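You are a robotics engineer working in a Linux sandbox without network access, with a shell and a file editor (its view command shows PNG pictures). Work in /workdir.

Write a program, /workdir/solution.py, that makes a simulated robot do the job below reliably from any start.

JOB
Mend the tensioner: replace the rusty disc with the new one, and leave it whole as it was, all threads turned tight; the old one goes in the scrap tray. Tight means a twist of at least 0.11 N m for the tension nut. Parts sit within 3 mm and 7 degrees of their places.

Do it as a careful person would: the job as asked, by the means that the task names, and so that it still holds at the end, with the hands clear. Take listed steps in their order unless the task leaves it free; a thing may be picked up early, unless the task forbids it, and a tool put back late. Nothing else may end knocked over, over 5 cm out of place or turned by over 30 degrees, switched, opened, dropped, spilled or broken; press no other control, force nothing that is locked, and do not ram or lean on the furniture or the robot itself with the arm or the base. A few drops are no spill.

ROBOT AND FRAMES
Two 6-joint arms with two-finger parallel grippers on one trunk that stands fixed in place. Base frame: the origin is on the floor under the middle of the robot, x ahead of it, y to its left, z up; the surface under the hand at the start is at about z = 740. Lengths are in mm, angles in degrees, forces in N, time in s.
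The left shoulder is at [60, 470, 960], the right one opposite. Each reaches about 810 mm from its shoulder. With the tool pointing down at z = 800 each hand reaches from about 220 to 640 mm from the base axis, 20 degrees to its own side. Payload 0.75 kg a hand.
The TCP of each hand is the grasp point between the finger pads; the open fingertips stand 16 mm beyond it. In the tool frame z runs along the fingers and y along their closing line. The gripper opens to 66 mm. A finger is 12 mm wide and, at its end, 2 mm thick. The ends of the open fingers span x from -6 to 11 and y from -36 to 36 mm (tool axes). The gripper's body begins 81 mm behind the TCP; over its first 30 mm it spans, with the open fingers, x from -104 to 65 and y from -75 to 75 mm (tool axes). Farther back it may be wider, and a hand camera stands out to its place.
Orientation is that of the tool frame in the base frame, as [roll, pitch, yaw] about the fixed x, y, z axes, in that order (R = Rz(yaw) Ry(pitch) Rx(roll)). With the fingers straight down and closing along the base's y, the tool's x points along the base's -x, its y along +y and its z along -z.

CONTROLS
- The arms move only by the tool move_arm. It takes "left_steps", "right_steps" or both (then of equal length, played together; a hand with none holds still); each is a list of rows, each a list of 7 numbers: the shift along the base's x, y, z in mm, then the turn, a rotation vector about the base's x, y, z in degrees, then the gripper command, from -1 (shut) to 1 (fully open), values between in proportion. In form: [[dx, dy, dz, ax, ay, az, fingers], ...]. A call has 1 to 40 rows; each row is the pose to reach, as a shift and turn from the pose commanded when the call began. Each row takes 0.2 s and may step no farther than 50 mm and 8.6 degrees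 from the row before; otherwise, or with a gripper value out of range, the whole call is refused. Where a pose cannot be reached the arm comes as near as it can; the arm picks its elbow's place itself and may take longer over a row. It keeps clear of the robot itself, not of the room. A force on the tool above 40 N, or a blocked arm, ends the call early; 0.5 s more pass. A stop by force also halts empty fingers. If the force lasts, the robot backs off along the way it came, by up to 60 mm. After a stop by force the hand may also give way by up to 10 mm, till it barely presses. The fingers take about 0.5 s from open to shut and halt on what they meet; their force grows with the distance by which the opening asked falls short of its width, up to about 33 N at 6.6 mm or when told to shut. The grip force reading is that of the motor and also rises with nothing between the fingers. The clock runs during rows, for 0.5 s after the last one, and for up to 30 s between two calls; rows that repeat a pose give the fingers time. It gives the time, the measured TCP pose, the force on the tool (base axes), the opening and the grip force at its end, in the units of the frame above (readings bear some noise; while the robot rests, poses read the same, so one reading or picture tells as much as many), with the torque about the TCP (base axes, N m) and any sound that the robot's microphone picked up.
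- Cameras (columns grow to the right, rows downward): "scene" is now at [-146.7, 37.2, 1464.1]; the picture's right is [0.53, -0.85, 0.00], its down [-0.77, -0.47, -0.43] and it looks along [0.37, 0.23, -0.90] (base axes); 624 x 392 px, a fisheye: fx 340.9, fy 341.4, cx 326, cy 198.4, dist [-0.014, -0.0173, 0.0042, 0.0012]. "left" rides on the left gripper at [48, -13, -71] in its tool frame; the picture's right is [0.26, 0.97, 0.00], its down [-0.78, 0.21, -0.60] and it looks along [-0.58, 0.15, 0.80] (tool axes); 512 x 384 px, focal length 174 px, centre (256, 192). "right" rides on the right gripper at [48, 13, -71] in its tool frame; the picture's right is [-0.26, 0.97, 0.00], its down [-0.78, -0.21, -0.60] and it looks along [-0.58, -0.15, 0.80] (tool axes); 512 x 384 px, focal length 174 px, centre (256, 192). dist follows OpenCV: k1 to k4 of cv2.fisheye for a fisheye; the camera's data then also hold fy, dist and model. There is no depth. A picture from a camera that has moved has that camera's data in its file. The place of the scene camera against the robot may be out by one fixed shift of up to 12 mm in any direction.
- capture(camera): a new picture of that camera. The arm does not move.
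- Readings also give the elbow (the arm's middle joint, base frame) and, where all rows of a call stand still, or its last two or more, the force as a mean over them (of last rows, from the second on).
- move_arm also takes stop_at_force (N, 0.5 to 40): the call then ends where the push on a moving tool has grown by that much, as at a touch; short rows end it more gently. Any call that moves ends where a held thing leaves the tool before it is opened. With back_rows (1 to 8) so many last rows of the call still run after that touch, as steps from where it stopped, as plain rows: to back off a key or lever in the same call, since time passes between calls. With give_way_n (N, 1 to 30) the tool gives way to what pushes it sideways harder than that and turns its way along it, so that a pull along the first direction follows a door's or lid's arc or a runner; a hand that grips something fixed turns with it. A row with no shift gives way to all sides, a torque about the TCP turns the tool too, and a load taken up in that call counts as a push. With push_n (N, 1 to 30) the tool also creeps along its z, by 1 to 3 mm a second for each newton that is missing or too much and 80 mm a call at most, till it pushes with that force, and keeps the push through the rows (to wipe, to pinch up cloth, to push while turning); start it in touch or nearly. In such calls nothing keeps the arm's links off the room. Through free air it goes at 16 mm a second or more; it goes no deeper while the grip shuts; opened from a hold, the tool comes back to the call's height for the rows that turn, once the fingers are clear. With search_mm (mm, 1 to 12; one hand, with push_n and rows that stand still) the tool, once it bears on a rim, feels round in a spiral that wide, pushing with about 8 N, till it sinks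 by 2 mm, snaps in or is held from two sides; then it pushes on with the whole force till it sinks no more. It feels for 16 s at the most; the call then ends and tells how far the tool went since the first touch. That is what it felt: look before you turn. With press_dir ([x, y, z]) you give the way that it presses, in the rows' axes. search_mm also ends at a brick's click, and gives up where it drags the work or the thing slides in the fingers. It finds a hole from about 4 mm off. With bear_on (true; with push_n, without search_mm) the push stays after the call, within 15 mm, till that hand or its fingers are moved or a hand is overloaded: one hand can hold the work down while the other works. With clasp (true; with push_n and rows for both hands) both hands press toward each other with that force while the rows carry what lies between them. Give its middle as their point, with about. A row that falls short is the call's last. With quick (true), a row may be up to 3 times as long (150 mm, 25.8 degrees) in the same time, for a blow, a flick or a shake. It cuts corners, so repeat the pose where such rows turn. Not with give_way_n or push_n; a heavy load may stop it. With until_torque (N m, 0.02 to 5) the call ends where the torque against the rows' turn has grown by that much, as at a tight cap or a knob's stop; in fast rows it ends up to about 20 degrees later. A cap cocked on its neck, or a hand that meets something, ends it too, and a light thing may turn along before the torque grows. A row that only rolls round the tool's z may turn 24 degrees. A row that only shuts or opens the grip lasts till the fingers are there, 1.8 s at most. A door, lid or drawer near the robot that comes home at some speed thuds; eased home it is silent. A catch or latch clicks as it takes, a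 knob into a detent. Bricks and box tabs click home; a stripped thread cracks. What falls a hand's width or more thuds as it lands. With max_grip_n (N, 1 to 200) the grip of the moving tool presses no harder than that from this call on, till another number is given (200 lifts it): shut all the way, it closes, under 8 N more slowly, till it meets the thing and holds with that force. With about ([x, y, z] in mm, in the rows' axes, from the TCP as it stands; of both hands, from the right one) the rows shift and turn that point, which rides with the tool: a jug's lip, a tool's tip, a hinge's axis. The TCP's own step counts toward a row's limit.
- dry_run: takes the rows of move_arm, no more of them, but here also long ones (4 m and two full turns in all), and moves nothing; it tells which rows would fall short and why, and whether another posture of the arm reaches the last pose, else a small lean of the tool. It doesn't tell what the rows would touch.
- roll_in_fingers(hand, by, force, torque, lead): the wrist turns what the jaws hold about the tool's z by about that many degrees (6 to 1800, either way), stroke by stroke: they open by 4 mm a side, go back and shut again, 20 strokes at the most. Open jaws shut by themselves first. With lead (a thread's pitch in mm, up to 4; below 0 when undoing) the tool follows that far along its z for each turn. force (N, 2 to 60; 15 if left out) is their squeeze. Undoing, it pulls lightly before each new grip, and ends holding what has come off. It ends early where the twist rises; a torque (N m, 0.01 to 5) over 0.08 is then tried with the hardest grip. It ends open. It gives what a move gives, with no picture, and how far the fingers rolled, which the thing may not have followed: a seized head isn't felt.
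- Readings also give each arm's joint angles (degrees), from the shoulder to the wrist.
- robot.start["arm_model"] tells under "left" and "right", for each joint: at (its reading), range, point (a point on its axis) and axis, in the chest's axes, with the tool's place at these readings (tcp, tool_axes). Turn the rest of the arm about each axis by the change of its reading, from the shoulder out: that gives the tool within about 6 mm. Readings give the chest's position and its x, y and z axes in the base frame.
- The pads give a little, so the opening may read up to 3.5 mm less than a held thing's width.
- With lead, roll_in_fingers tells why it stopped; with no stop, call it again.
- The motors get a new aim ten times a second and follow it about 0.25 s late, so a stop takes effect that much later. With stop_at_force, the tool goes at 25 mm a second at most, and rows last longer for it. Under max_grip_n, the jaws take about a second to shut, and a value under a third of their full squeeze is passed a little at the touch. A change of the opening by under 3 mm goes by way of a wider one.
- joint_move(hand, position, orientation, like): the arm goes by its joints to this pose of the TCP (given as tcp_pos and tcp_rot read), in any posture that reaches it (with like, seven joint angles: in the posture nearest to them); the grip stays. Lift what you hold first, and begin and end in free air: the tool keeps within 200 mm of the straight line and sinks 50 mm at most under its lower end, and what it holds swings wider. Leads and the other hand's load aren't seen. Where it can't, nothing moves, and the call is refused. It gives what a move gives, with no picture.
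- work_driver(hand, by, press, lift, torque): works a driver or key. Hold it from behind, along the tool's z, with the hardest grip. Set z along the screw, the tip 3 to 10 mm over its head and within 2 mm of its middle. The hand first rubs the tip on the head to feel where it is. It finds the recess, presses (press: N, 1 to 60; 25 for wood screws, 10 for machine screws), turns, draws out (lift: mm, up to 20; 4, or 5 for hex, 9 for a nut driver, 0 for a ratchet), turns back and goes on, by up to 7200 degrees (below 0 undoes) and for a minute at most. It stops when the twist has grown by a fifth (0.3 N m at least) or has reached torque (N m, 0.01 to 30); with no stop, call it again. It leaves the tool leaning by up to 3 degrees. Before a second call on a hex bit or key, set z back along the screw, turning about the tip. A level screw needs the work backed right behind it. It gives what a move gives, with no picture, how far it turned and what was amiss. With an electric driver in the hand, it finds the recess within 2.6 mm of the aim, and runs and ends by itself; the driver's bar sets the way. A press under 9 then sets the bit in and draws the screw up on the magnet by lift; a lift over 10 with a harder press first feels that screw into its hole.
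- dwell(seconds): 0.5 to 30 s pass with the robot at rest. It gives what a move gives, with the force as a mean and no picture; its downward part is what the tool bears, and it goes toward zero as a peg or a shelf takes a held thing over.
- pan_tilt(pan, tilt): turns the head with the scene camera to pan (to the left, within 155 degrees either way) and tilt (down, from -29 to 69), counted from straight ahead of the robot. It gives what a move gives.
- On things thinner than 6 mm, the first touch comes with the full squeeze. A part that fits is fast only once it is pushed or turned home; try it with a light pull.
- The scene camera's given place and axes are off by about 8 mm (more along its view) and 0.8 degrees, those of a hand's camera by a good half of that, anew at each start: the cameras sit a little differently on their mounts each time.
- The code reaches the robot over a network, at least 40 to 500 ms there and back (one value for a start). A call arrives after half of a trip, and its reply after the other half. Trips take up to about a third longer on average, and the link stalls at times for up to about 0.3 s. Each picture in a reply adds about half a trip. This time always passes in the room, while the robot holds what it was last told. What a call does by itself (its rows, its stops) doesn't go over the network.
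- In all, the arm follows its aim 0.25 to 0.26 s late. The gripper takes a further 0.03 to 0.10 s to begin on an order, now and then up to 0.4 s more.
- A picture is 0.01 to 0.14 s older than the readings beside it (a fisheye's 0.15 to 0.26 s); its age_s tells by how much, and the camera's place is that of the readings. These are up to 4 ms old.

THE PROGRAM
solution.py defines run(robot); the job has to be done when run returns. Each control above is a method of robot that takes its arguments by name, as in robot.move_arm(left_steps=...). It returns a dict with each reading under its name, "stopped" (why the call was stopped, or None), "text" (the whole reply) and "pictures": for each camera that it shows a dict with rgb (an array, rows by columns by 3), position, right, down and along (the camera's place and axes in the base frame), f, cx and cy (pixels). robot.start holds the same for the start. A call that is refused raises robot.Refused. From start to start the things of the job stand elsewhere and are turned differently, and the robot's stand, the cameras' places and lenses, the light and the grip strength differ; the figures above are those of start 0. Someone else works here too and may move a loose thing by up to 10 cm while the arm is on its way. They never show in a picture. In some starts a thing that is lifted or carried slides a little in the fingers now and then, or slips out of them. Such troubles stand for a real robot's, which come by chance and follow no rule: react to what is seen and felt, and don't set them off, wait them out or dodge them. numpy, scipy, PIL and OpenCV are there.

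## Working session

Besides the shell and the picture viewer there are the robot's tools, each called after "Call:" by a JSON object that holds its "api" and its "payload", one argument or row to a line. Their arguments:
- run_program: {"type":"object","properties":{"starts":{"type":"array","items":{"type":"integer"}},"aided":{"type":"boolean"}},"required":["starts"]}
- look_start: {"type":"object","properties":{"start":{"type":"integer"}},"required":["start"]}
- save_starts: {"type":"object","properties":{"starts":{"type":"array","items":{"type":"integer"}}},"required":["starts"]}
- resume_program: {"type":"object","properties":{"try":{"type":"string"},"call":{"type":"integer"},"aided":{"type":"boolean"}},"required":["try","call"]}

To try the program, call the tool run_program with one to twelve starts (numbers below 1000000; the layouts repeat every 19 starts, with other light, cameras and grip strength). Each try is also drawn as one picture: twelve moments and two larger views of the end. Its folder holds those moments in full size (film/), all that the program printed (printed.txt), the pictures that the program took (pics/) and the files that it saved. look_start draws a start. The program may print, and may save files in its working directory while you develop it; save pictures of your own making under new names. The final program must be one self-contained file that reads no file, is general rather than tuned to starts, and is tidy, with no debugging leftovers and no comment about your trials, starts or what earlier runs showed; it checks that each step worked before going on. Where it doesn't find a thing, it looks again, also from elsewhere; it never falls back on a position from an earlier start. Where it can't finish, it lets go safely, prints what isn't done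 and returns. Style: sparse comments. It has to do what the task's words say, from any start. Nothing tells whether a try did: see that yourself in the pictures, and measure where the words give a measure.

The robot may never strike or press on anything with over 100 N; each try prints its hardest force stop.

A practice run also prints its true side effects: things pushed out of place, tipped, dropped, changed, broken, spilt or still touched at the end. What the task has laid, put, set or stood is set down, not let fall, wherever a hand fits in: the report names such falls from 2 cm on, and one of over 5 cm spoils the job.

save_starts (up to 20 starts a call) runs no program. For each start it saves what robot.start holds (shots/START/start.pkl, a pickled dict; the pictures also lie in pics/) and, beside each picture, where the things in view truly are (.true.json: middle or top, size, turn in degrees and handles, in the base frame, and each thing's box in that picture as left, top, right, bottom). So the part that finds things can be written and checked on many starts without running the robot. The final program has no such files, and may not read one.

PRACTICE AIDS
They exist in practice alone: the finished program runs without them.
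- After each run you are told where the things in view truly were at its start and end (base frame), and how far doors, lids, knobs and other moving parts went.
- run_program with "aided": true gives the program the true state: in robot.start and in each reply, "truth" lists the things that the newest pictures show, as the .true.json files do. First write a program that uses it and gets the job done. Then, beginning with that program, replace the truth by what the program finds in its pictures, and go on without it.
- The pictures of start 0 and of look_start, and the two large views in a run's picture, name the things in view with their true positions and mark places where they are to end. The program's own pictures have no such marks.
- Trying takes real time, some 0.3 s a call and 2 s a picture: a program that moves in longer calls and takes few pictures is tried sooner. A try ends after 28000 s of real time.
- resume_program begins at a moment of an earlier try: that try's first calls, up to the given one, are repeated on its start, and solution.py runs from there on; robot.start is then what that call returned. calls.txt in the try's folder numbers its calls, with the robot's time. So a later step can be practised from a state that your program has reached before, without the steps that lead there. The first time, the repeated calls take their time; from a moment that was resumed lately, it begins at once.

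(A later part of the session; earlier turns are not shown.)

```bash
cd /workdir && cat src/10_base.py src/20_view.py src/30_parts.py
```

```text
"""Mend the thread tensioner: strip the post, scrap the rusty disc, rebuild with the new one.

Positions are in the kit frame (mm): origin on the floor under the post, x toward the
board's nearer long edge, z up. The hand cameras tie each arm to that frame.
"""
from contextlib import suppress
from dataclasses import dataclass
from functools import partial

import cv2
import numpy as np
from scipy.spatial.transform import Rotation

TABLE, BOARD, PLATE, POST_TOP = 740.0, 748.0, 782.3, 841.0
BOARD_LO, BOARD_HI = (-130.0, -190.0, TABLE), (70.0, 190.0, BOARD)
PLATE_LO, PLATE_HI = (-29.95, -44.95, 768.0), (29.95, 44.95, PLATE)
BOARD_BOX, PLATE_BOX = (BOARD_LO, BOARD_HI, 0.5, (36, 68)), (PLATE_LO, PLATE_HI, 1.55, (16, 24))
TRAY_FLOOR, TRAY_RIM = 752.0, 770.0
TRAY_BOX = ((-45.0, -55.0, BOARD), (45.0, 55.0, TRAY_RIM), 1.0, (16, 20))
ZONE = ((-230, -300), (180, 300))
OPEN, TIP = 66.0, 16.3
UP = np.array([0.0, 0.0, 1.0])
JOINTS = [0, 1, 3, 4, 5, 6]


class Trouble(Exception):
    """A step that could not be done."""


class Slip(Exception):
    """A part is not where it was thought to be."""


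def rot(vector):
    return cv2.Rodrigues(np.radians(np.array(vector, float)))[0]


def rotvec(matrix):
    return Rotation.from_matrix(matrix).as_rotvec(degrees=True)


def from_rpy(angles):
    return Rotation.from_euler("xyz", angles, degrees=True).as_matrix()


def from_axes(axes):
    u, _, v = np.linalg.svd(np.array(axes, float).T)
    return u @ v


def down(heading, lean=0.0):
    """Fingers down, the hand camera looking toward this heading, the tips leaning that way."""
    return rot([0, 0, heading]) @ np.diag([-1.0, 1.0, -1.0]) @ rot([0, -lean, 0])


def norm(v):
    return np.linalg.norm(v, axis=-1)


def unit(v):
    return v / (norm(v)[..., None] + 1e-12)


def angle_between(a, b):
    return np.degrees(np.arccos(np.clip(a @ b, -1, 1)))


def robust_fit(residuals, x, prior, information, scale, sigma, rounds=4):
    """Gauss-Newton with Cauchy weights and a Gaussian prior; gives x and its information."""
    x = np.array(x, float)
    for _ in range(rounds):
        r = residuals(x)
        jac = np.array([(residuals(x + 0.01 * e) - r) / 0.01 for e in np.eye(len(x))]).T
        weighted = jac.T / (1 + (r / scale) ** 2) / sigma ** 2
        total = weighted @ jac + information
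        x -= np.linalg.solve(total, weighted @ r + information @ (x - prior))
    return x, total


class View:
    """A picture with its camera's place and axes."""

    def __init__(self, picture):
        self.rgb = np.asarray(picture["rgb"], np.float32)
        self.focal = np.array([picture["f"], picture.get("fy", picture["f"])])
        self.centre = np.array([picture["cx"], picture["cy"]]) - 0.5
        self.dist = picture["dist"] if picture.get("model") == "fisheye" else None
        self.pose = (np.array(picture["position"], float),
                     from_axes([picture["right"], picture["down"], picture["along"]]))

    def project(self, points, pose=None):
        place, axes = pose or self.pose
        local = (points - place) @ axes
        flat = local[..., :2] / np.maximum(local[..., 2:], 1e-2)
        if self.dist is not None:
            angle = np.arctan(norm(flat))[..., None]
            bend = 1 + sum(k * angle ** (2 * i + 2) for i, k in enumerate(self.dist))
            flat = unit(flat) * angle * bend
        return flat * self.focal + self.centre

    def inside(self, pixels, margin=3):
        size = np.array(self.rgb.shape[1::-1])
        return ((pixels > margin) & (pixels < size - 1 - margin)).all(-1)

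    def sample(self, pixels, image=None):
        grid = np.clip(pixels, -9, 9999).astype(np.float32)
        return cv2.remap(self.rgb if image is None else image, grid[..., 0], grid[..., 1],
                         cv2.INTER_LINEAR, borderMode=cv2.BORDER_CONSTANT)

    def misfit(self, points, pixels, normals, pose=None):
        return ((self.project(points, pose) - pixels) * normals).sum(1)

    def edges(self, outline, reach, strength, pose=None):
        """Seek the strongest edge across each outline sample: pixels, normals, found."""
        points, tangents, outward = outline
        pixels = self.project(points, pose)
        normals = unit(self.project(points + 0.1 * tangents, pose) - pixels)[:, ::-1] * [1, -1]
        side = ((self.project(points + 0.1 * outward, pose) - pixels) * normals).sum(1)
        normals *= np.sign(side)[:, None]
        steps = np.arange(-reach - 3.5, reach + 3.6, 0.5)
        line = pixels[:, None] + steps[:, None] * normals[:, None]
        colour = self.sample(line)
        slope, valid = strength(colour[:, :-10], colour[:, 6:-4] - colour[:, 4:-6], colour[:, 10:])
        peak = (slope >= np.roll(slope, 1, 1)) & (slope >= np.roll(slope, -1, 1))
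        score = np.where(valid & peak & self.inside(line[:, 5:-5]), slope, 0)[:, 2:-2]
        best = score.argmax(1) + 2
        around = np.arange(-2, 3)
        weight = np.take_along_axis(slope, best[:, None] + around, 1)
        weight = np.maximum(weight - 0.4 * weight[:, 2:3], 0)
        offset = steps[5:-5][best] + 0.5 * (weight @ around) / (weight.sum(1) + 1e-6)
        return pixels + offset[:, None] * normals, normals, score.max(1) > 7


def blueness(colour):
    return (colour[..., 2] - colour[..., 0]) / (colour[..., 2] + colour[..., 0] + 10)


def board_edge(inner, step, outer):
    valid = ((blueness(inner) > blueness(outer) + 0.1) & (inner[..., 2] > 35)
             & (outer[..., 0] > inner[..., 0] + 45) & (outer[..., 1] > 0.8 * outer[..., 0]))
    return step[..., 0], valid


def plate_edge(inner, step, outer):
    valid = ((blueness(outer) > blueness(inner) + 0.07) & (outer[..., 2] > 40)
             & (inner[..., 0] > outer[..., 0] + 20) & (inner[..., 1] > 70))
    return -step[..., 0], valid


def finger_edge(inner, step, outer):
    return step.mean(-1), (inner.max(-1) < 70) & (outer.max(-1) > 60)


def box_outline(eye, lo, hi, radius, counts):
    """Samples of the silhouette along the four sides of a box with rounded edges."""
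    points, tangents, outward = [], [], []
    for across, along in ((0, 1), (1, 0)):
        for sign, edge in ((-1, lo[across] + radius), (1, hi[across] - radius)):
            p = np.zeros((counts[along], 3))
            p[:, across] = edge
            p[:, along] = np.linspace(lo[along] + 6, hi[along] - 6, counts[along])
            p[:, 2] = lo[2] + radius if sign * (eye[across] - edge) > radius else hi[2] - radius
            t = np.tile(np.eye(3)[along], (len(p), 1))
            n = unit(np.cross(p - eye, t))
            n *= sign * np.sign(n[:, across:across + 1])
            points.append(p + radius * n)
            tangents.append(t)
            outward.append(n)
    return np.vstack(points), np.vstack(tangents), np.vstack(outward)


def seen_from(pose, spot):
    """A pose as seen from a thing that stands at spot = (x, y, yaw)."""
    axes = rot([0, 0, spot[2]])
    return (pose[0] - [spot[0], spot[1], 0]) @ axes, axes.T @ pose[1]


def box_edges(view, pose, reach, box, strength):
    """Points of a box's outline with the edge pixels found for them and their normals."""
    outline = box_outline(pose[0], *box)
    if strength is plate_edge:
        outline = tuple(part[outline[2][:, 2] > -0.02] for part in outline)
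    pixels, normals, found = view.edges(outline, reach, strength, pose)
    return outline[0][found], pixels[found], normals[found]


def finger_outline(gap):
    """Samples of the fingertips' silhouette in the tool frame."""
    points, tangents, outward = [], [], []
    for s in (-1, 1):
        y = s * gap / 2
        for start, along, lengths, out in (
                ([8.56, y + 2.52 * s, 14.97], [0.195, 0.454 * s, -1], (2, 16, 10), [0, s, 0.5]),
                ([8.56, y, 14.97], [-1, 0, 0], (3, 7, 4), [0, 0, 1]),
                ([-1.05, y + 0.04 * s, 14.96], [-0.361, 0.101 * s, -1], (3, 22, 10), [-1, 0, 0.5])):
            for length in np.linspace(*lengths):
                points.append(np.add(start, length * np.array(along)))
                tangents.append(along)
                outward.append(out)
    return np.array(points), np.array(tangents, float), np.array(outward, float)


def fit_mount(view, given):
    """The hand camera's true pose in the tool frame, from the fully open fingers."""
    outline = finger_outline(OPEN)
    information = np.diag(1 / np.array([8, 8, 8, 0.25, 0.25, 0.25]) ** 2)
    x = np.zeros(6)

    def pose(x):
        return given[0] + x[:3], rot(x[3:]) @ given[1]

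    def misfit(x):
        return view.misfit(outline[0], pixels, normals, pose(x))[found]

    for reach in (16, 10, 5, 2):
        pixels, normals, found = view.edges(outline, reach, finger_edge, pose(x))
        x, _ = robust_fit(misfit, x, 0, information, reach / 5, reach / 5)
    return pose(x) if (np.abs(misfit(x)) < 0.5).sum() >= 32 else None


def top_view(view, height, lo, hi, step):
    """The picture laid on a level plane: colours and the points they belong to."""
    x, y = np.meshgrid(np.arange(lo[0], hi[0], step), np.arange(lo[1], hi[1], step), indexing="ij")
    points = np.stack([x, y, np.full(x.shape, height)], -1)
    return view.sample(view.project(points)), points


def largest_blob(mask):
    count, labels, stats, _ = cv2.connectedComponentsWithStats(mask.astype(np.uint8))
    return labels == 1 + stats[1:, cv2.CC_STAT_AREA].argmax() if count > 1 else mask


def rim_contrast(view, light, shifts, axes, lo, hi):
    """Brightness outside less that inside along a box's rim, for each place of the box."""
    rim, _, outward = box_outline(9999 * UP, lo, hi, 0.5, (8, 12))
    outer, inner = (view.sample(view.project(shifts[:, None] + (rim + d * outward) @ axes.T), light)
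                    for d in (5, -5))
    return outer - inner


def find_kit(view):
    """The kit frame in the base frame (origin, axes) from the scene camera, or None."""
    colour, points = top_view(view, BOARD, (100, -600), (800, 600), 2.0)
    blue = (blueness(colour) > 0.17) & (colour[..., 1] > 1.2 * colour[..., 0]) & (colour[..., 2] > 45)
    blue = largest_blob(cv2.morphologyEx(blue.astype(np.uint8), cv2.MORPH_OPEN, np.ones((3, 3))) > 0)
    if blue.sum() < 3500:
        return None
    middle, size, angle = cv2.minAreaRect(points[blue][:, :2].astype(np.float32))
    if not 330 < max(size) < 430:
        return None
    angle += 90 if size[0] > size[1] else 0
    light = cv2.GaussianBlur(view.rgb.min(-1), (0, 0), 0.8)
    shifts = np.array([(middle[0] + x, middle[1] + y, 0)
                       for x in range(-70, 71, 2) for y in range(-70, 71, 2)])
    best = (0, None)
    for yaw in (angle, angle + 180):
        axes, score = rot([0, 0, yaw]), 0
        for lo, hi, sign in ((BOARD_LO, BOARD_HI, 1), (PLATE_LO, PLATE_HI, -1)):
            score = score + np.clip(sign * rim_contrast(view, light, shifts, axes, lo, hi), -20, 120).mean(1)
        if score.max() > best[0]:
            best = (score.max(), (shifts[score.argmax()], axes))
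    return best[1] if best[0] > 70 else None


@dataclass(eq=False)
class Part:
    """A round part; rim and hole are what shows of it, measured from its middle."""
    name: str
    radius: float
    height: float
    seat: float  # height of its middle on the post
    hold: tuple  # its middle in the tool frame when gripped
    rim: tuple  # radius, lower and upper end
    hole: tuple  # radius, height
    hues: tuple
    place: np.ndarray = None
    axis: np.ndarray = None
    on_post: bool = True

    def depth(self, axis):
        """How far it reaches below its middle."""
        return self.height / 2 * abs(axis[2]) + self.radius * norm(axis[:2])


def frame(axis):
    first = unit(np.cross([0.3, 1, 0.01], axis))
    return np.array([first, np.cross(axis, first), axis]).T


def ring(axis, count):
    angle = np.arange(count) * 2 * np.pi / count
    return np.c_[np.cos(angle), np.sin(angle)] @ frame(axis)[:, :2].T


def rim_outline(part, place, axis, eye):
    """Samples of a part's silhouette: two arcs and two straight sides."""
    radius, low, high = part.rim
    sight = eye - place
    near, far = (high, low) if sight @ axis > 0 else (low, high)
    spokes = ring(axis, 48)
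    ends = np.where(spokes @ sight > radius, far, near)
    points, tangents = [place + radius * spokes + np.outer(ends, axis)], [np.cross(axis, spokes)]
    level = sight - (sight @ axis) * axis
    count = int((high - low) * norm(level) / norm(sight) / 2)
    if norm(level) > radius and count:
        for sign in (-1, 1):
            spoke = rot(axis * sign * np.degrees(np.arccos(radius / norm(level)))) @ unit(level)
            points.append(place + radius * spoke + np.outer(np.linspace(low, high, count + 2)[1:-1], axis))
            tangents.append(np.tile(axis, (count, 1)))
    points = np.vstack(points)
    return points, np.vstack(tangents), points - place


def hole_outline(part, place, axis, eye):
    facing = unit(eye - place) @ axis
    spokes = ring(axis, 20)
    return place + np.sign(facing) * part.hole[1] * axis + part.hole[0] * spokes, np.cross(axis, spokes), spokes


def rim_edge(inner, step, outer):
    """Against the board the hue tells, whatever the shadows; elsewhere the contrast."""
    blue = blueness(outer) > 0.13
    hue = (step[..., 2] * outer[..., 0] - step[..., 0] * outer[..., 2]) / (outer[..., 0] + outer[..., 2] + 10) ** 2
    towards = (step * unit(outer - inner)).sum(-1) / (outer.max(-1) + 10)
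    light = (outer[..., 0] > 110) & (outer[..., 0] > inner[..., 0] + 15)
    red = is_red(outer) & ~is_red(inner)
    return np.where(blue, 600 * hue, np.where(red, 150, 70) * towards), blue | light | red


def hole_edge(inner, step, outer):
    rise = 200 * step / (inner + outer + 30).max(-1, keepdims=True)
    return np.maximum(rise.max(-1), -0.7 * rise.min(-1)), True


def behind_fingers(view, pixels):
    """Which of these pixels a finger covers."""
    mask = np.zeros(view.rgb.shape[:2], np.uint8)
    for corners in finger_points(view.gap, (0, 60)).reshape(2, -1, 3):
        hull = cv2.convexHull(view.project(view.tool[0] + corners @ view.tool[1].T).round().astype(np.int32))
        cv2.fillConvexPoly(mask, hull, 255)
    return view.sample(pixels[None], cv2.dilate(mask, np.ones((3, 3))))[0] > 0


def finger_points(gap, heights):
    return np.array([(x, side * (gap / 2 + y), TIP - h) for side in (-1, 1) for h in heights
                     for x in (-0.6 - 0.361 * h, 8.3 + 0.195 * h) for y in (0, 2 + 0.45 * h)])


def fit_part(view, part, place, axis, slack, tilt, reaches=(5, 3, 2, 1.5)):
    """Refine a part's pose by its edges: place, axis and the share of them that agree.

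    slack is a matrix of how far it may have shifted (mm), tilt how far it may lean (degrees).
    """
    axes, eye, x = frame(axis), view.pose[0], np.zeros(5)
    information = np.diag([0, 0, 0, tilt ** -2.0, tilt ** -2.0])
    information[:3, :3] = np.linalg.inv(slack @ slack.T)

    def turn(x):
        return rot(axes[:, :2] @ x[3:])

    def misfit(x):
        return view.misfit(place + x[:3] + local @ turn(x).T, pixels, normals)[found]

    for reach in reaches:
        matches = []
        for shape, strength in ((rim_outline, rim_edge), (hole_outline, hole_edge)):
            outline = shape(part, place + x[:3], turn(x) @ axis, eye)
            matches.append(((outline[0] - place - x[:3]) @ turn(x), *view.edges(outline, reach, strength)))
        local, pixels, normals, found = (np.concatenate(each) for each in zip(*matches))
        visible = ~behind_fingers(view, pixels)
        found &= visible
        x, _ = robust_fit(misfit, x, 0, information, reach / 4, 0.3 + reach / 4, 3)
    return place + x[:3], turn(x) @ axis, (np.abs(misfit(x)) < 0.6).sum() / max(visible.sum(), 45)


def floor(spot):
    """Height of the board or the table under a spot."""
    spot = np.asarray(spot)[..., :2]
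    return np.where(((spot > BOARD_LO[:2]) & (spot < BOARD_HI[:2])).all(-1), BOARD, TABLE)


def is_red(colour):
    red, green, blue = np.moveaxis(colour, -1, 0)
    return (red > 60) & (red > 1.7 * green) & (blue > 0.8 * green - 3)


def tray_edge(inner, step, outer):
    return step[..., 1] + step[..., 2] - step[..., 0], is_red(inner) & (outer[..., 0] < 1.3 * outer[..., 1])


def fit_box(view, spot, box, strength, reaches):
    """Refine where a box stands (x, y, yaw); also gives how many edge samples agree."""
    def misfit(spot):
        return view.misfit(*edges, seen_from(view.pose, spot))

    prior = np.array(spot, float)
    for reach in reaches:
        edges = box_edges(view, seen_from(view.pose, spot), reach, box, strength)
        spot, _ = robust_fit(misfit, spot, prior, np.eye(3) / 400, reach / 4, 1, 3)
    return spot, (np.abs(misfit(spot)) < 1).sum()


def find_tray(view, known=None):
    colour, points = top_view(view, TRAY_RIM, *ZONE, 2.0)
    red = cv2.morphologyEx(is_red(colour).astype(np.uint8), cv2.MORPH_OPEN, np.ones((3, 3))) > 0
    red = largest_blob(red)
    starts = [] if known is None else [known]
    if red.sum() > 1100:
        middle, _, angle = cv2.minAreaRect(points[red][:, :2].astype(np.float32))
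        starts += [(*middle, angle), (*middle, angle + 90)]
    spot, agreeing = max((fit_box(view, start, TRAY_BOX, tray_edge, (14, 8, 4, 2)) for start in starts),
                         key=lambda fit: fit[1], default=(None, 0))
    return spot if agreeing >= 32 else None


def find_block(view, known):
    """Where the block has got to, by its light plate on a dark foot."""
    light = cv2.GaussianBlur(view.rgb.min(-1), (0, 0), 1.0)
    shifts = np.array([(known[0] + x, known[1] + y, 0) for x in range(-110, 111, 4) for y in range(-110, 111, 4)])
    fits = []
    for yaw in known[2] + np.arange(-90, 90, 7.5):
        score = -rim_contrast(view, light, shifts, rot(yaw * UP), PLATE_LO, PLATE_HI).clip(-70, 20).mean(1)
        fits.append((score.max(), *shifts[score.argmax(), :2], yaw))
    spot, agreeing = fit_box(view, max(fits)[1:], PLATE_BOX, plate_edge, (8, 4, 2))
    return spot if agreeing >= 25 else known


def hue_of(view, part, place, axis):
    """The kind of colour that lies where this part would be."""
    sight = unit(view.pose[0] - place)
    spots = place + part.height / 2 * (sight @ axis) * axis + 0.55 * part.radius * ring(sight, 24)
    red, green, blue = np.median(view.sample(view.project(spots)[None])[0], 0) + 2
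    if red > 1.45 * green:
        return "red" if blue > 0.85 * green else "rust"
    if green > 1.2 * blue and green > red:
        return "green"
    if red < 58:
        return "dark"
    return "blue" if blue > 1.35 * red else "light"


def resting_poses(part, spot):
    """Ways in which a part may lie at a spot: axis and height of the middle."""
    ground = float(floor(spot))
    poses = [(UP, ground + part.height / 2)]
    spokes = ring(UP, 12)
    lower = floor(spot + part.radius * spokes) < BOARD
    if 0 < lower.sum() < len(lower):
        poses.append((unit(UP + 0.45 * unit(spokes[lower].sum(0))), BOARD - 2 + part.height / 2))
    if part.height > 0.7 * part.radius:
        poses += [(spoke, ground + part.radius) for spoke in spokes]
    return poses


def fit_loose(view, part, seen):
    """The best fit of a part lying on the line of sight through a point, or None."""
    eye, best = view.pose[0], (None, None, 0.45)
    for axis, height in resting_poses(part, seen):
        place = eye + (seen - eye) * (height - eye[2]) / (seen[2] - eye[2])
        place, axis, share = fit_part(view, part, place, axis, np.diag([6, 6, 2]), 10, (8, 5, 3, 2, 1.5))
        if share > best[2] + 0.02 and hue_of(view, part, place, axis) in part.hues:
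            best = (place, axis, share)
        if best[2] > 0.8:
            break
    return None if best[0] is None else best


def odd_spots(view, radius):
    """Points where something of about this size stands out from board, table or tray."""
    step = 1.5
    colour, points = top_view(view, BOARD, *ZONE, step)
    light = colour.mean(-1)
    table = cv2.medianBlur(light.astype(np.uint8), 61)
    on_board = floor(points) == BOARD
    white = ~on_board & (light > 0.88 * np.maximum(table, 150))
    odd = ~(white | is_red(colour) | (blueness(colour) > 0.13) & (light > 22))

    def mean(image, inner, outer):
        span = np.arange(-int(outer / step), int(outer / step) + 1) * step
        kernel = (np.hypot(*np.meshgrid(span, span)) - (inner + outer) / 2) ** 2 <= (outer - inner) ** 2 / 4
        return cv2.filter2D(image.astype(np.float32), -1, kernel / kernel.sum())

    blob = mean(odd, 0, radius) - 1.5 * mean(odd, radius + 5, radius + 12)
    hole = 1 - (mean(light, 0, 2.5) + 10) / (mean(light, 5, 10) + 10)
    spots = []
    for response, least, height in ((blob, 0.25, BOARD + 7), (hole, 0.25, BOARD + 5)):
        peaks = np.argwhere((response == cv2.dilate(response, np.ones((15, 15)))) & (response > least))
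        for i, j in sorted(peaks, key=lambda peak: -response[tuple(peak)])[:8]:
            spots.append(points[i, j] + (view.pose[0] - points[i, j]) * (height - BOARD) / (view.pose[0][2] - BOARD))
    return spots
```

```bash
cd /workdir && cat src/40_arm.py
```

```text
class Chain:
    """Kinematics of one arm in the base frame; angles in degrees."""

    def __init__(self, model, chest):
        self.zero = np.array(model["at"])[JOINTS]
        self.points = np.array(model["point"])[JOINTS] + chest
        self.axes = unit(np.array(model["axis"])[JOINTS])
        self.tool = (np.array(model["tcp"]) + chest, from_axes(model["tool_axes"]))
        self.shoulder = self.points[1]
        self.span = norm(self.points[2] - self.points[1]) + norm(self.points[4] - self.points[2])
        self.hand = norm(self.tool[0] - self.points[4])

    def forward(self, q, jacobian=False):
        turn, shift, axes, points = np.eye(3), np.zeros(3), [], []
        for axis, point, angle in zip(self.axes, self.points, q - self.zero):
            axes.append(turn @ axis)
            points.append(turn @ point + shift)
            step = rot(axis * angle)
            turn, shift = turn @ step, shift + turn @ (point - step @ point)
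        pose = (turn @ self.tool[0] + shift, turn @ self.tool[1])
        if not jacobian:
            return pose
        return pose, np.vstack([np.radians(np.cross(axes, pose[0] - points)).T, np.array(axes).T])

    def inverse(self, pose, q):
        q = np.array(q, float)
        for _ in range(60):
            (place, axes), jac = self.forward(q, True)
            error = np.r_[pose[0] - place, rotvec(pose[1] @ axes.T)]
            if np.abs(error).max() < 2e-3:
                break
            step = np.linalg.solve(jac.T @ jac + 1e-3 * np.eye(6), jac.T @ error)
            q += step * min(1, 8 / np.abs(step).max())
            q[2] = max(q[2], 16.0)
        return q

    def blend(self, q, pose):
        """Joint angles made finer by the pose reading."""
        (place, axes), jac = self.forward(q, True)
        weighted = jac.T * np.array([0.3, 0.3, 0.3, 0.7, 0.7, 0.7])
        error = np.r_[pose[0] - place, rotvec(pose[1] @ axes.T)]
        return q + np.linalg.solve(weighted @ jac + np.eye(6), weighted @ error)


class Arm:
    """One arm, moved by its joints with allowance for their sag and friction."""

    STRAIGHTEST = 36.0

    def __init__(self, robot, side):
        self.robot, self.side = robot, side
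        self.sign = 1 if side == "left" else -1
        self.chain = Chain(robot.start["arm_model"][side], np.round(robot.start["chest position"]))
        self.spin = np.sign(self.chain.axes[5] @ self.chain.tool[1][:, 2])
        self.kit = (np.zeros(3), np.eye(3))
        self.error = np.zeros(12)  # joint offsets, a shift of the whole arm, the block's x, y and yaw
        self.doubt = np.diag(np.array([1.5, 0.6, 0.6, 3, 2.5, 3, 12, 12, 3, 1, 1, 1]) ** 2.0)
        self.trim = np.zeros((2, 6))
        self.opening = OPEN
        self.command = self.looked_from = None
        self.read(robot.start)
        place, axes = self.chain.forward(self.q)
        view = View(robot.start["pictures"][side])
        self.given_mount = (axes.T @ (view.pose[0] - place), axes.T @ view.pose[1])
        self.mount = fit_mount(view, self.given_mount)

    def read(self, reply):
        self.reply = reply
        pose = (np.array(reply[self.side + "_tcp_pos"]), from_rpy(reply[self.side + "_tcp_rot"]))
        self.q = self.chain.blend(np.array(reply[self.side + "_joint angles"])[JOINTS], pose)
        self.gap = reply[self.side + "_finger_gap"]

    def twist(self):
        """The torque that resists a clockwise turn of the tool, with the joint's friction."""
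        return -from_rpy(self.reply[self.side + "_tcp_rot"])[:, 2] @ self.reply[self.side + "_moment"]

    def pose(self, q=None, error=None):
        """The tool's true pose in the kit frame."""
        error = self.error if error is None else error
        place, axes = self.chain.forward((self.q if q is None else q) + error[:6])
        return (place + error[6:9] - self.kit[0]) @ self.kit[1], self.kit[1].T @ axes

    def where(self, point):
        place, axes = self.pose()
        return place + axes @ point

    def shoulder(self):
        return (self.chain.shoulder + self.error[6:9] - self.kit[0]) @ self.kit[1]

    def distance(self, spot):
        """Level distance from the shoulder to a spot."""
        return norm(np.asarray(spot)[..., :2] - self.shoulder()[:2])

    def heading(self, spot):
        way = spot[:2] - self.shoulder()[:2]
        return np.degrees(np.arctan2(way[1], way[0]))

    def within_reach(self, target, axes, point, elbow=STRAIGHTEST):
        """These tool axes, leaning outward as far as it takes to keep the elbow bent."""
        way = target - self.shoulder()
        outward = np.cross(unit(way * [1, 1, 0]), UP)
        limit = self.chain.span * np.cos(np.radians(elbow - 11.3) / 2)
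        hand = axes @ (point + self.chain.hand * UP)
        if norm(way - hand) < limit:
            return axes
        lean = 0
        for step in 32 / 2 ** np.arange(10):
            lean += step * (norm(way - rot(outward * (lean + step)) @ hand) > limit)
        return rot(outward * lean) @ axes

    def joints_for(self, target, axes, point, near):
        """Joint readings that put a point of the tool at the target."""
        axes = self.kit[1] @ self.within_reach(target, axes, point)
        place = self.kit[0] + self.kit[1] @ target - self.error[6:9] - axes @ point
        return self.chain.inverse((place, axes), near + self.error[:6]) - self.error[:6]

    def lag(self, q, way):
        """Reading less command of each joint when it slides that way (0: at ease)."""
        lever = norm((self.chain.forward(q)[0] - self.chain.shoulder)[:2])
        sag = np.array([0, 0.003 * lever, 0.35, 0, 0, 0])
        friction = np.array([0.13, 0.0023 * lever, 0.45, 0.15, 0.22, 0.13])
        sag += self.trim.mean(0)
        friction += (self.trim[0] - self.trim[1]) / 2
        return sag - way * friction

    def jump(self, pose):
        """Go to a base-frame pose by the joints, which also fixes what is commanded."""
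        angles = Rotation.from_matrix(pose[1]).as_euler("xyz", degrees=True)
        self.read(self.robot.joint_move(hand=self.side, position=pose[0].tolist(), orientation=angles.tolist(),
                                        like=np.insert(self.q, 2, 0.0).tolist()))
        self.command = None if self.reply["stopped"] else pose

    def send(self, commands, openings=None, **options):
        """Play joint commands as rows; False if the call was cut short."""
        if self.command is None:
            self.resume()
        rows = []
        for i, q in enumerate(commands):
            pose = self.chain.forward(q)
            opening = self.opening if openings is None else openings[i]
            rows.append(np.r_[pose[0] - self.command[0], rotvec(pose[1] @ self.command[1].T),
                              np.clip(2 * opening / OPEN - 1, -1, 1)].tolist())
        self.read(self.robot.move_arm(**{self.side + "_steps": rows}, **options))
        self.opening = opening
        self.command = None if self.reply["stopped"] else pose
        return self.command is not None

    def resume(self):
        for _ in range(3):
            self.jump(self.chain.forward(self.q - self.lag(self.q, 0)))
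            if self.command is not None:
                return
        raise Trouble(f"the {self.side} arm is blocked")

    def follow(self, path, learn=True):
        """Take the joints through a list of readings and leave them at ease."""
        path = np.vstack([self.q, path])
        steps = np.diff(path, axis=0)
        busy = np.abs(path - path[0]).max(0) > [0.02, 0.04, 0.1, 0.05, 0.05, 0.2]
        ways = np.sign(steps) * busy
        commands = [path[0] - self.lag(path[0], 0.8 * ways[0])]
        commands += [q - self.lag(q, way) for q, way in zip(path[1:], ways)]
        commands += [commands[-1], path[-1] - self.lag(path[-1], 0)]
        if not all(self.send(commands[i:i + 40]) for i in range(0, len(commands), 40)):
            return False
        if learn:
            slid = (path[-1] - path[max(0, len(path) - 5)]) * ways[-1] > 0.25
            miss = np.clip(self.q - path[-1], -0.4, 0.4)
            self.trim[(ways[-1] > 0).astype(int), range(6)] += 0.35 * miss * slid
            self.trim = np.clip(self.trim, -0.8, 0.8)
        return True

    def line(self, q, target, axes, point, stride):
        """Joint readings along a straight line from the posture q, the wrist staying in its range."""
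        place, start = self.pose(q)
        place = place + start @ point
        swung = rot(np.degrees(np.cross(start[:, 2], axes[:, 2]))) @ start
        spin = self.spin * ((q[5] + self.spin * rotvec(swung.T @ axes)[2] + 180) % 360 - 180 - q[5])
        swing = rotvec(axes @ (start @ rot(spin * UP)).T)
        count = int(max(1, np.ceil(norm(target - place) / stride), np.ceil((norm(swing) + abs(spin)) / 6)))
        path = []
        for share in np.arange(1, count + 1) / count:
            turned = rot(share * swing) @ start @ rot(share * spin * UP)
            q = self.joints_for(place + share * (target - place), turned, point, q)
            path.append(q)
        return path

    def move(self, target, axes, point, stride=20.0, learn=True):
        """Carry a point of the tool along a straight line to the target."""
        return self.follow(self.line(self.q, target, axes, point, stride), learn)

    def nudge(self, target, point, level_only=False, gain=1.0):
        """A small correction of position alone, by the three joints that do it most cleanly."""
        error = (target - self.where(point)) * gain
        joints = [0, 4] if level_only else [0, 4, 1]
        jac = np.zeros((3, 6))
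        for j in joints:
            place, axes = self.pose(self.q + 0.1 * np.eye(6)[j])
            jac[:, j] = (place + axes @ point - self.where(point)) / 0.1
        step = np.zeros(6)
        step[joints] = np.linalg.solve(jac[:len(joints), joints], error[:len(joints)])
        return self.follow([self.q + np.clip(step, -1.5, 1.5)], learn=False)

    def settle(self, target, axes, point, across=0.7, along=1.2, tries=8):
        """Move there and correct until the point is within these level and upright bounds."""
        for _ in range(3):
            if norm(target - self.where(point)) > 4 or norm(rotvec(axes @ self.pose()[1].T)) > 1.5 + 3 * bool(_):
                self.move(target, axes, point)
        for _ in range(tries):
            error = target - self.where(point)
            if norm(error[:2]) < across and abs(error[2]) < along:
                return True
            self.nudge(target, point, level_only=abs(error[2]) < 0.8 * along)
        return False

    def fingers(self, opening, rows=2, **options):
        self.send([self.q - self.lag(self.q, 0)] * rows, [opening] * rows, **options)

    def roll(self, by, opening, stride=23.0, **options):
        """Set the fingers, then turn the last joint alone; positive is anticlockwise from above."""
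        count = int(np.ceil(abs(by) / stride))
        spin = -self.spin * np.eye(6)[5]
        rest = self.q - self.lag(self.q, 0)
        commands = [rest] * (1 if opening == self.opening else 3 if opening else 5)
        commands += [rest + spin * by * (i + 1) / count for i in range(count)]
        before = self.q
        self.send(commands, [opening] * len(commands), **options)
        return (self.q - before) @ spin

    def look(self):
        """A hand picture in the kit frame; its edges correct the arm's calibration."""
        view = View(self.robot.capture(camera=self.side)["pictures"][self.side])
        axes = view.pose[1] @ self.given_mount[1].T
        self.q = self.chain.blend(self.q, (view.pose[0] - axes @ self.given_mount[0], axes))
        self.mount = self.mount or fit_mount(view, self.given_mount)
        if self.mount is None:
            return None
        if self.looked_from is None:
            starts = [np.r_[np.zeros(6), x, y, 0, self.error[9:]] for x in (0, -20, 20) for y in (0, -20, 20)]
            fits = [self.match(view, start, (24, 16, 10, 6, 3, 2)) for start in starts]
        else:
            way = 3 + np.abs(self.q - self.looked_from)[:5].sum() + 0.05 * abs(self.q - self.looked_from)[5]
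            self.doubt += np.diag(np.repeat([0, 0.01 * way, 0.03 * way, 1.5], 3) ** 2)
            fits = [self.match(view, self.error, (10, 6, 3, 2))]
        agreeing, on_plate, error, doubt = max(fits, key=lambda fit: fit[0])
        if agreeing >= (85 if self.looked_from is None else 20):
            self.error, self.doubt, self.looked_from = error, doubt, self.q
        if self.looked_from is None:
            return None
        view.pose, view.tool, view.gap = self.eye(self.error), self.pose(), self.gap
        view.shows_plate = on_plate >= 15
        return view

    def eye(self, error):
        place, axes = self.pose(error=error)
        return place + axes @ self.mount[0], axes @ self.mount[1]

    def match(self, view, error, reaches):
        def misfit(error):
            eye = self.eye(error)
            return np.r_[view.misfit(*board, eye), view.misfit(*plate, seen_from(eye, error[9:]))]

        information = np.linalg.inv(self.doubt)
        for reach in reaches:
            board = box_edges(view, self.eye(error), reach, BOARD_BOX, board_edge)
            plate = box_edges(view, seen_from(self.eye(error), error[9:]), reach, PLATE_BOX, plate_edge)
            error, total = robust_fit(misfit, error, self.error, information, reach / 5, 0.4 + reach / 8, 3)
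        agree = np.abs(misfit(error)) < 0.5
        return agree.sum(), agree[len(board[0]):].sum(), error, np.linalg.inv(total)

    def post(self, height):
        return np.r_[self.error[9:11], height]
```

```bash
cd /workdir && head -300 src/50_job.py
```

```text
def hand_points(gap):
    """Samples of the fingers, the gripper's body and the camera in the tool frame."""
    body = [(x, y, -81) for x in np.linspace(-104, 65, 13) for y in np.linspace(-75, 75, 12)]
    camera = [(x, y, -55) for x in np.linspace(35, 85, 5) for y in np.linspace(-40, 40, 7)]
    fingers = finger_points(gap, (0, 8, 16, 26, 38, 50, 62, 74, 86, 96)).reshape(-1, 2, 2, 3)
    return np.vstack([fingers.reshape(-1, 3), fingers.mean(1).reshape(-1, 3), body, camera])


def level_gaps(points, things):
    """Level distance of points from things given as rows of x, y, yaw, half sizes, rounding, top."""
    way = (points[:, None, :2] - things[:, :2]) @ [1, 1j] * np.exp(-1j * np.radians(things[:, 2]))
    out = np.abs(np.stack([way.real, way.imag], -1)) - things[:, 3:5]
    return norm(np.maximum(out, 0)) + np.minimum(out.max(-1), 0) - things[:, 5]


def room(points, things):
    level, above = level_gaps(points, things), points[:, 2:] - things[:, 6]
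    return np.where((level > 0) & (above > 0), np.hypot(level, above), np.maximum(level, above)).min()


class Job:
    LIGHT_GRIP, FIRM_GRIP, FULL_GRIP = 8, 20, 200
    TIGHT = 0.19

    def __init__(self, robot):
        self.robot = robot
        self.arms = [Arm(robot, side) for side in ("left", "right")]
        disc = (17, 10, 803, np.array([3, 0, 12.8]), (17.1, -1.2, 4.8), (3.2, 5.9))
        self.rusty = Part("rusty disc", *disc, ("rust",))
        self.disc = Part("new disc", *disc, ("light", "dark"), on_post=False)
        self.cup = Part("spring cup", 13, 11, 813.8, np.array([3, 0, 13.3]), (13, -2.7, 6.9), (3.2, 4.4), ("green",))
        self.spring = Part("tension spring", 8.5, 18, 826, np.array([3.2, 0, 14.3]), (8.1, -7.3, 8.5), (7, 8.7),
                           ("dark", "light"))
        self.nut = Part("tension nut", 16, 16, 843, np.array([0.7, 0, 7.5]), (15.85, -1.4, 7.8), (3.1, 8.8),
                        ("light",))
        self.parts = [self.rusty, self.disc, self.cup, self.spring, self.nut]
        self.arm = self.worker = self.wanted = self.tray = None
        self.held = self.held_point = self.held_axis = None
        self.near_post = False

    # Room to move

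    def things(self, skip=()):
        """What the hand must keep clear of; the robot's platform and the post come first."""
        arm = self.worker
        x, y, yaw = arm.error[9:]
        platform = (arm.error[6:9] - arm.kit[0]) @ arm.kit[1]
        things = [(*platform[:2], -rotvec(arm.kit[1])[2], 183, 900, 0, 820), (x, y, 0, 0, 0, 7, POST_TOP),
                  (x, y, yaw, 40, 55, 0, 768), (x, y, yaw, 30, 45, 0, PLATE), (x, y, yaw, 12, 38, 0, 792)]
        if self.tray is not None and "tray" not in skip:
            x, y, yaw = self.tray
            for a, b in ((43.5, 0), (-43.5, 0), (0, 53.5), (0, -53.5)):
                wall = rot(yaw * UP) @ [a, b, 0]
                things.append((x + wall[0], y + wall[1], yaw, 45 - abs(a), 55 - abs(b), 0, TRAY_RIM))
        for part in self.parts:
            if part is self.held or part in skip:
                continue
            if part.on_post:
                things.append((*arm.error[9:], 0, 0, part.radius, part.seat + part.height / 2))
            elif part.place is not None:
                things.append((*part.place[:2], 0, 0, 0, part.radius + 1, part.place[2] + part.depth(part.axis)))
        return np.array(things)

    def stance(self, arm, target, point, gap, penalty, skip=()):
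        """The best tool axes for working at a target, with their cost."""
        points, things, options = hand_points(gap) - point, self.things(skip), []
        for turn in range(-160, 161, 10):
            for lean in (self.lean, -36, -28, -20, -10, 10, 20, 28, 36):
                axes = arm.within_reach(target + 20 * UP, down(arm.heading(target) + turn, lean), point, 42)
                placed = target + points @ axes.T
                upper = placed[points[:, 2] < -25]
                free = min(room(placed, things), upper[:, 2].min() - BOARD - 3)
                slant = angle_between(axes[:, 2], -UP)
                cost = (penalty(axes) + 0.01 * abs(turn) + 0.05 * slant + max(0, slant - 36)
                        + 0.15 * max(0, 12 - free) + 3 * max(0, 4 - free) + 0.05 * max(0, placed[:, 0].max() - 200))
                options.append((cost, axes))
        return min(options, key=lambda option: option[0])

    def travel(self, target, axes, point):
        """Go up, across and down to the target, as low as is clear."""
        arm, target = self.arm, np.array(target, float)
        points = hand_points(arm.gap)
        if self.held:
            ends = [self.held_point + self.held_axis * self.held.height * end for end in (-0.5, 0.5)]
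            points = np.vstack([points] + [end + share * self.held.radius * ring(self.held_axis, 12)
                                           for end in ends for share in (0.4, 1)])
        things = self.things()
        for _ in range(3):
            place, start = arm.where(point), arm.pose()[1]
            if norm(place - target) < 5 and norm(rotvec(axes @ start.T)) < 8:
                return
            for height in max(place[2], target[2]) + np.arange(0, 150, 10):
                rise = arm.line(arm.q, np.r_[place[:2], height], start, point, 15)
                across = arm.line(rise[-1], np.r_[target[:2], height], axes, point, 22)
                if all(room(at + points @ turned.T, things) > 6 for at, turned in map(arm.pose, across)):
                    break
            arrived = arm.follow(rise + rise[-1:] * 2 + across + across[-1:] * 2
                                 + arm.line(across[-1], target, axes, point, 15))
            self.check_grip()
            if arrived:
                return
        raise Trouble(f"the {arm.side} arm is blocked")

    def rise(self, height):
        """Raise the fingertips to this height."""
        arm = self.arm
        for _ in range(3):
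            tips = arm.where(TIP * UP)
            if tips[2] > height - 3 or arm.move(np.r_[tips[:2], height], arm.pose()[1], TIP * UP, 10, False):
                return

    def use(self, arm):
        """Change hands: the one at work withdraws, the other takes its bearings."""
        if arm is self.arm:
            return
        if self.arm:
            self.rise(930)
            self.withdraw(self.arm)
        self.arm = arm
        if arm and arm.looked_from is None:
            if self.worker:
                arm.error[9:] = self.worker.error[9:]
            for x, y in ((-30, 130), (-60, 170), (0, 90)):
                arm.move(np.array([x, y * arm.sign, 950]), down(-90 * arm.sign), np.zeros(3))
                view = arm.look()
                if view:
                    return self.notice(view)
            raise Trouble(f"the {arm.side} hand's camera does not find the board")

    def withdraw(self, arm):
        arm.jump((np.array([330.0, 400.0 * arm.sign, 1030.0]), down(-45 * arm.sign)))

    # Looking

    def survey(self):
        for arm in self.arms:
            self.withdraw(arm)
        for pan, tilt in ((0, 55), (12, 50), (-12, 50), (0, 62)):
            self.robot.pan_tilt(pan=pan, tilt=tilt)
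            self.robot.dwell(seconds=0.5)
            kit = find_kit(View(self.robot.capture(camera="scene")["pictures"]["scene"]))
            if kit:
                break
        else:
            raise Trouble("the tensioner is not to be seen")
        for arm in self.arms:
            arm.kit = kit
        self.worker = min(self.arms, key=lambda arm: arm.distance((0, 0)))
        self.use(self.worker)
        self.face_post()
        for view in self.lookouts():
            self.notice(view)
            if self.tray is not None and self.disc.place is not None:
                return
        raise Trouble("the scrap tray or the new disc is not to be seen")

    def face_post(self):
        """Choose how the hand stands at the post, and so how parts must sit in it."""
        top = self.worker.post(POST_TOP)
        self.upright = self.worker.within_reach(top, down(self.worker.heading(top)), TIP * UP, 43)
        self.lean = angle_between(self.upright[:, 2], -UP)
        self.square = UP @ self.upright

    def lookouts(self):
        """Pictures of the board and its surroundings from one place after another."""
        for arm in sorted(self.arms, key=lambda arm: arm is not self.arm):
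            self.use(arm)
            for x, y, turn in ((-40, 10, -60), (-60, 120, 0), (-40, -80, -90), (-50, 40, -160), (20, 160, -45)):
                self.travel((x, y * arm.sign, 930), down(turn * arm.sign), np.zeros(3))
                yield arm.look()

    def notice(self, view):
        """Note the tray and any loose part that this picture shows."""
        tray = find_tray(view, self.tray)
        self.tray = self.tray if tray is None else tray
        loose = [part for part in self.parts if not part.on_post and part is not self.held]
        for part in loose:
            if part.place is not None and self.in_sight(view, part.place) and not self.see(view, part, [part.place]):
                part.place = None
        for part in loose:
            if part.place is None:
                self.see(view, part, odd_spots(view, part.radius))

    def in_sight(self, view, place):
        points = place + 22 * ring(UP, 8)
        pixels = view.project(points)
        rays = np.vstack([points + share * (view.pose[0] - points) for share in np.arange(0.05, 0.7, 0.03)])
        return (view.inside(pixels).all() and not behind_fingers(view, pixels).any()
                and unit(view.pose[0] - place)[2] > 0.7 and norm(view.pose[0] - place) < 300
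                and room(rays, self.things([part for part in self.parts if not part.on_post] + ["tray"])) > 3)

    def see(self, view, part, spots):
        """Take the best fit of a loose part among these spots, if there is one."""
        others = self.things([part, "tray"])
        fits = [fit_loose(view, part, spot) for spot in spots if level_gaps(spot[None], others[1:]).min() > 0]
        fits = [fit for fit in fits if fit]
        if fits:
            part.place, part.axis, _ = max(fits, key=lambda fit: fit[2])
            flat = np.ptp(floor(part.place + 0.6 * part.radius * ring(UP, 8))) == 0
            if abs(part.axis[2]) > (0.96 if flat else 0.99):
                part.axis = UP * np.sign(part.axis[2])
        return bool(fits)

    def on_post(self, view, part, heights=()):
        """Whether the picture shows the part on the post; the nut is sought near these heights."""
        place, share = self.worker.post(part.seat), 1
        if part is self.nut:
            place, _, share = max((fit_part(view, part, self.worker.post(height), UP, np.diag([0.7, 0.7, 2]), 1.5)
                                   for height in heights), key=lambda fit: fit[2])
        part.on_post = share > 0.35 and hue_of(view, part, place, UP) == part.hues[0]
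        if part.on_post:
            part.place, part.axis = place, UP
        return part.on_post

    def over_post(self, height, point):
        """Hover over the post and look; the block is sought anew if it has moved."""
        arm = self.arm
        for _ in range(3):
            self.travel(arm.post(height), self.upright, point)
            view = self.look_in_hand() if self.held else arm.look()
            if view.shows_plate:
                self.near_post = True
                return view
            self.rise(930)
            arm.error[9:] = find_block(arm.look(), arm.error[9:])
            self.face_post()
        raise Trouble("the tensioner is not to be seen")

    def locate(self, part):
        """Find a part that has gone astray."""
        if self.arm is self.worker and self.near_post:
            self.on_post(self.over_post(870, TIP * UP), part, part.seat + np.array([0, 3, 6]))
        views = self.lookouts()
        while part.place is None:
            view = next(views, None)
            if view is None:
                raise Trouble(f"the {part.name} is not to be seen")
            self.notice(view)

    # Holding

    def grip(self, part, force=FULL_GRIP):
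        arm = self.arm
        place, axes = arm.pose()
        self.held, self.held_point, self.held_axis = part, (part.place - place) @ axes * [1, 0, 1], part.axis @ axes
        arm.fingers(0, 3, max_grip_n=force)
        self.check_grip()

    def check_grip(self):
        if self.held and not -5 < self.arm.gap - 2 * self.held.radius < 2:
            raise Slip

    def look_in_hand(self):
        """See how the held part sits in the fingers."""
        view, part = self.arm.look(), self.held
        place, axes = view.tool
        fits = []
        for shift, turn in ((0, 0), (4, 0), (0, 20), (0, -20), (4, 20), (4, -20), (8, 0), (2, 45), (2, -45)):
            fits.append(fit_part(view, part, place + axes @ (self.held_point * [1, 0, 1] + shift * UP),
                                 axes @ rot([0, turn, 0]) @ self.held_axis, axes * [2, 0.4, 2], 5))
            if fits[0][2] > 0.6:
                break
        middle, axis, share = max(fits, key=lambda fit: fit[2] + 0.1 * (fit is fits[0]))
        if share > 0.35:
            self.held_point, self.held_axis = (middle - place) @ axes, unit(axis @ axes * [1, 0.3, 1])
        return view

    def release(self):
        """Open the fingers and note where the part was left."""
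        arm, part = self.arm, self.held
        part.place, part.axis = arm.where(self.held_point), arm.pose()[1] @ self.held_axis
        self.held = None
        arm.fingers(2 * part.radius + 12)

    def pick(self, part):
        """Lift a loose part, with the wanted arm if that can get at it."""
        gap = 2 * part.radius + 14

        def askew(axes):
            axis = part.axis @ axes
            off = angle_between(axis, self.square)
            return 40 * abs(axis[1]) + 0.25 * off + 3 * (off > 4)

        options = [(*self.stance(arm, part.place, part.hold, gap, askew, [part]), arm) for arm in self.arms]
        cost, axes, arm = min(options, key=lambda option: option[0] + 7 * (option[2] is not self.wanted))
        if cost > 70:
            raise Trouble(f"the {part.name} lies out of reach")
        self.use(arm)
        arm.fingers(gap)
        planned = part.place, part.axis
        self.travel(part.place + 32 * UP, axes, part.hold)
        view = arm.look()
        if not self.see(view, part, [part.place]):
            part.place = None
            return self.notice(view)
        if norm(part.place - planned[0]) > 8 or angle_between(part.axis, planned[1]) > 10:
            return
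        for _ in range(3):
            tips = part.place + (finger_points(2 * part.radius + 6, [0]) - part.hold) @ axes.T
            ground = np.maximum(floor(tips), part.place[2] - part.depth(part.axis))
```

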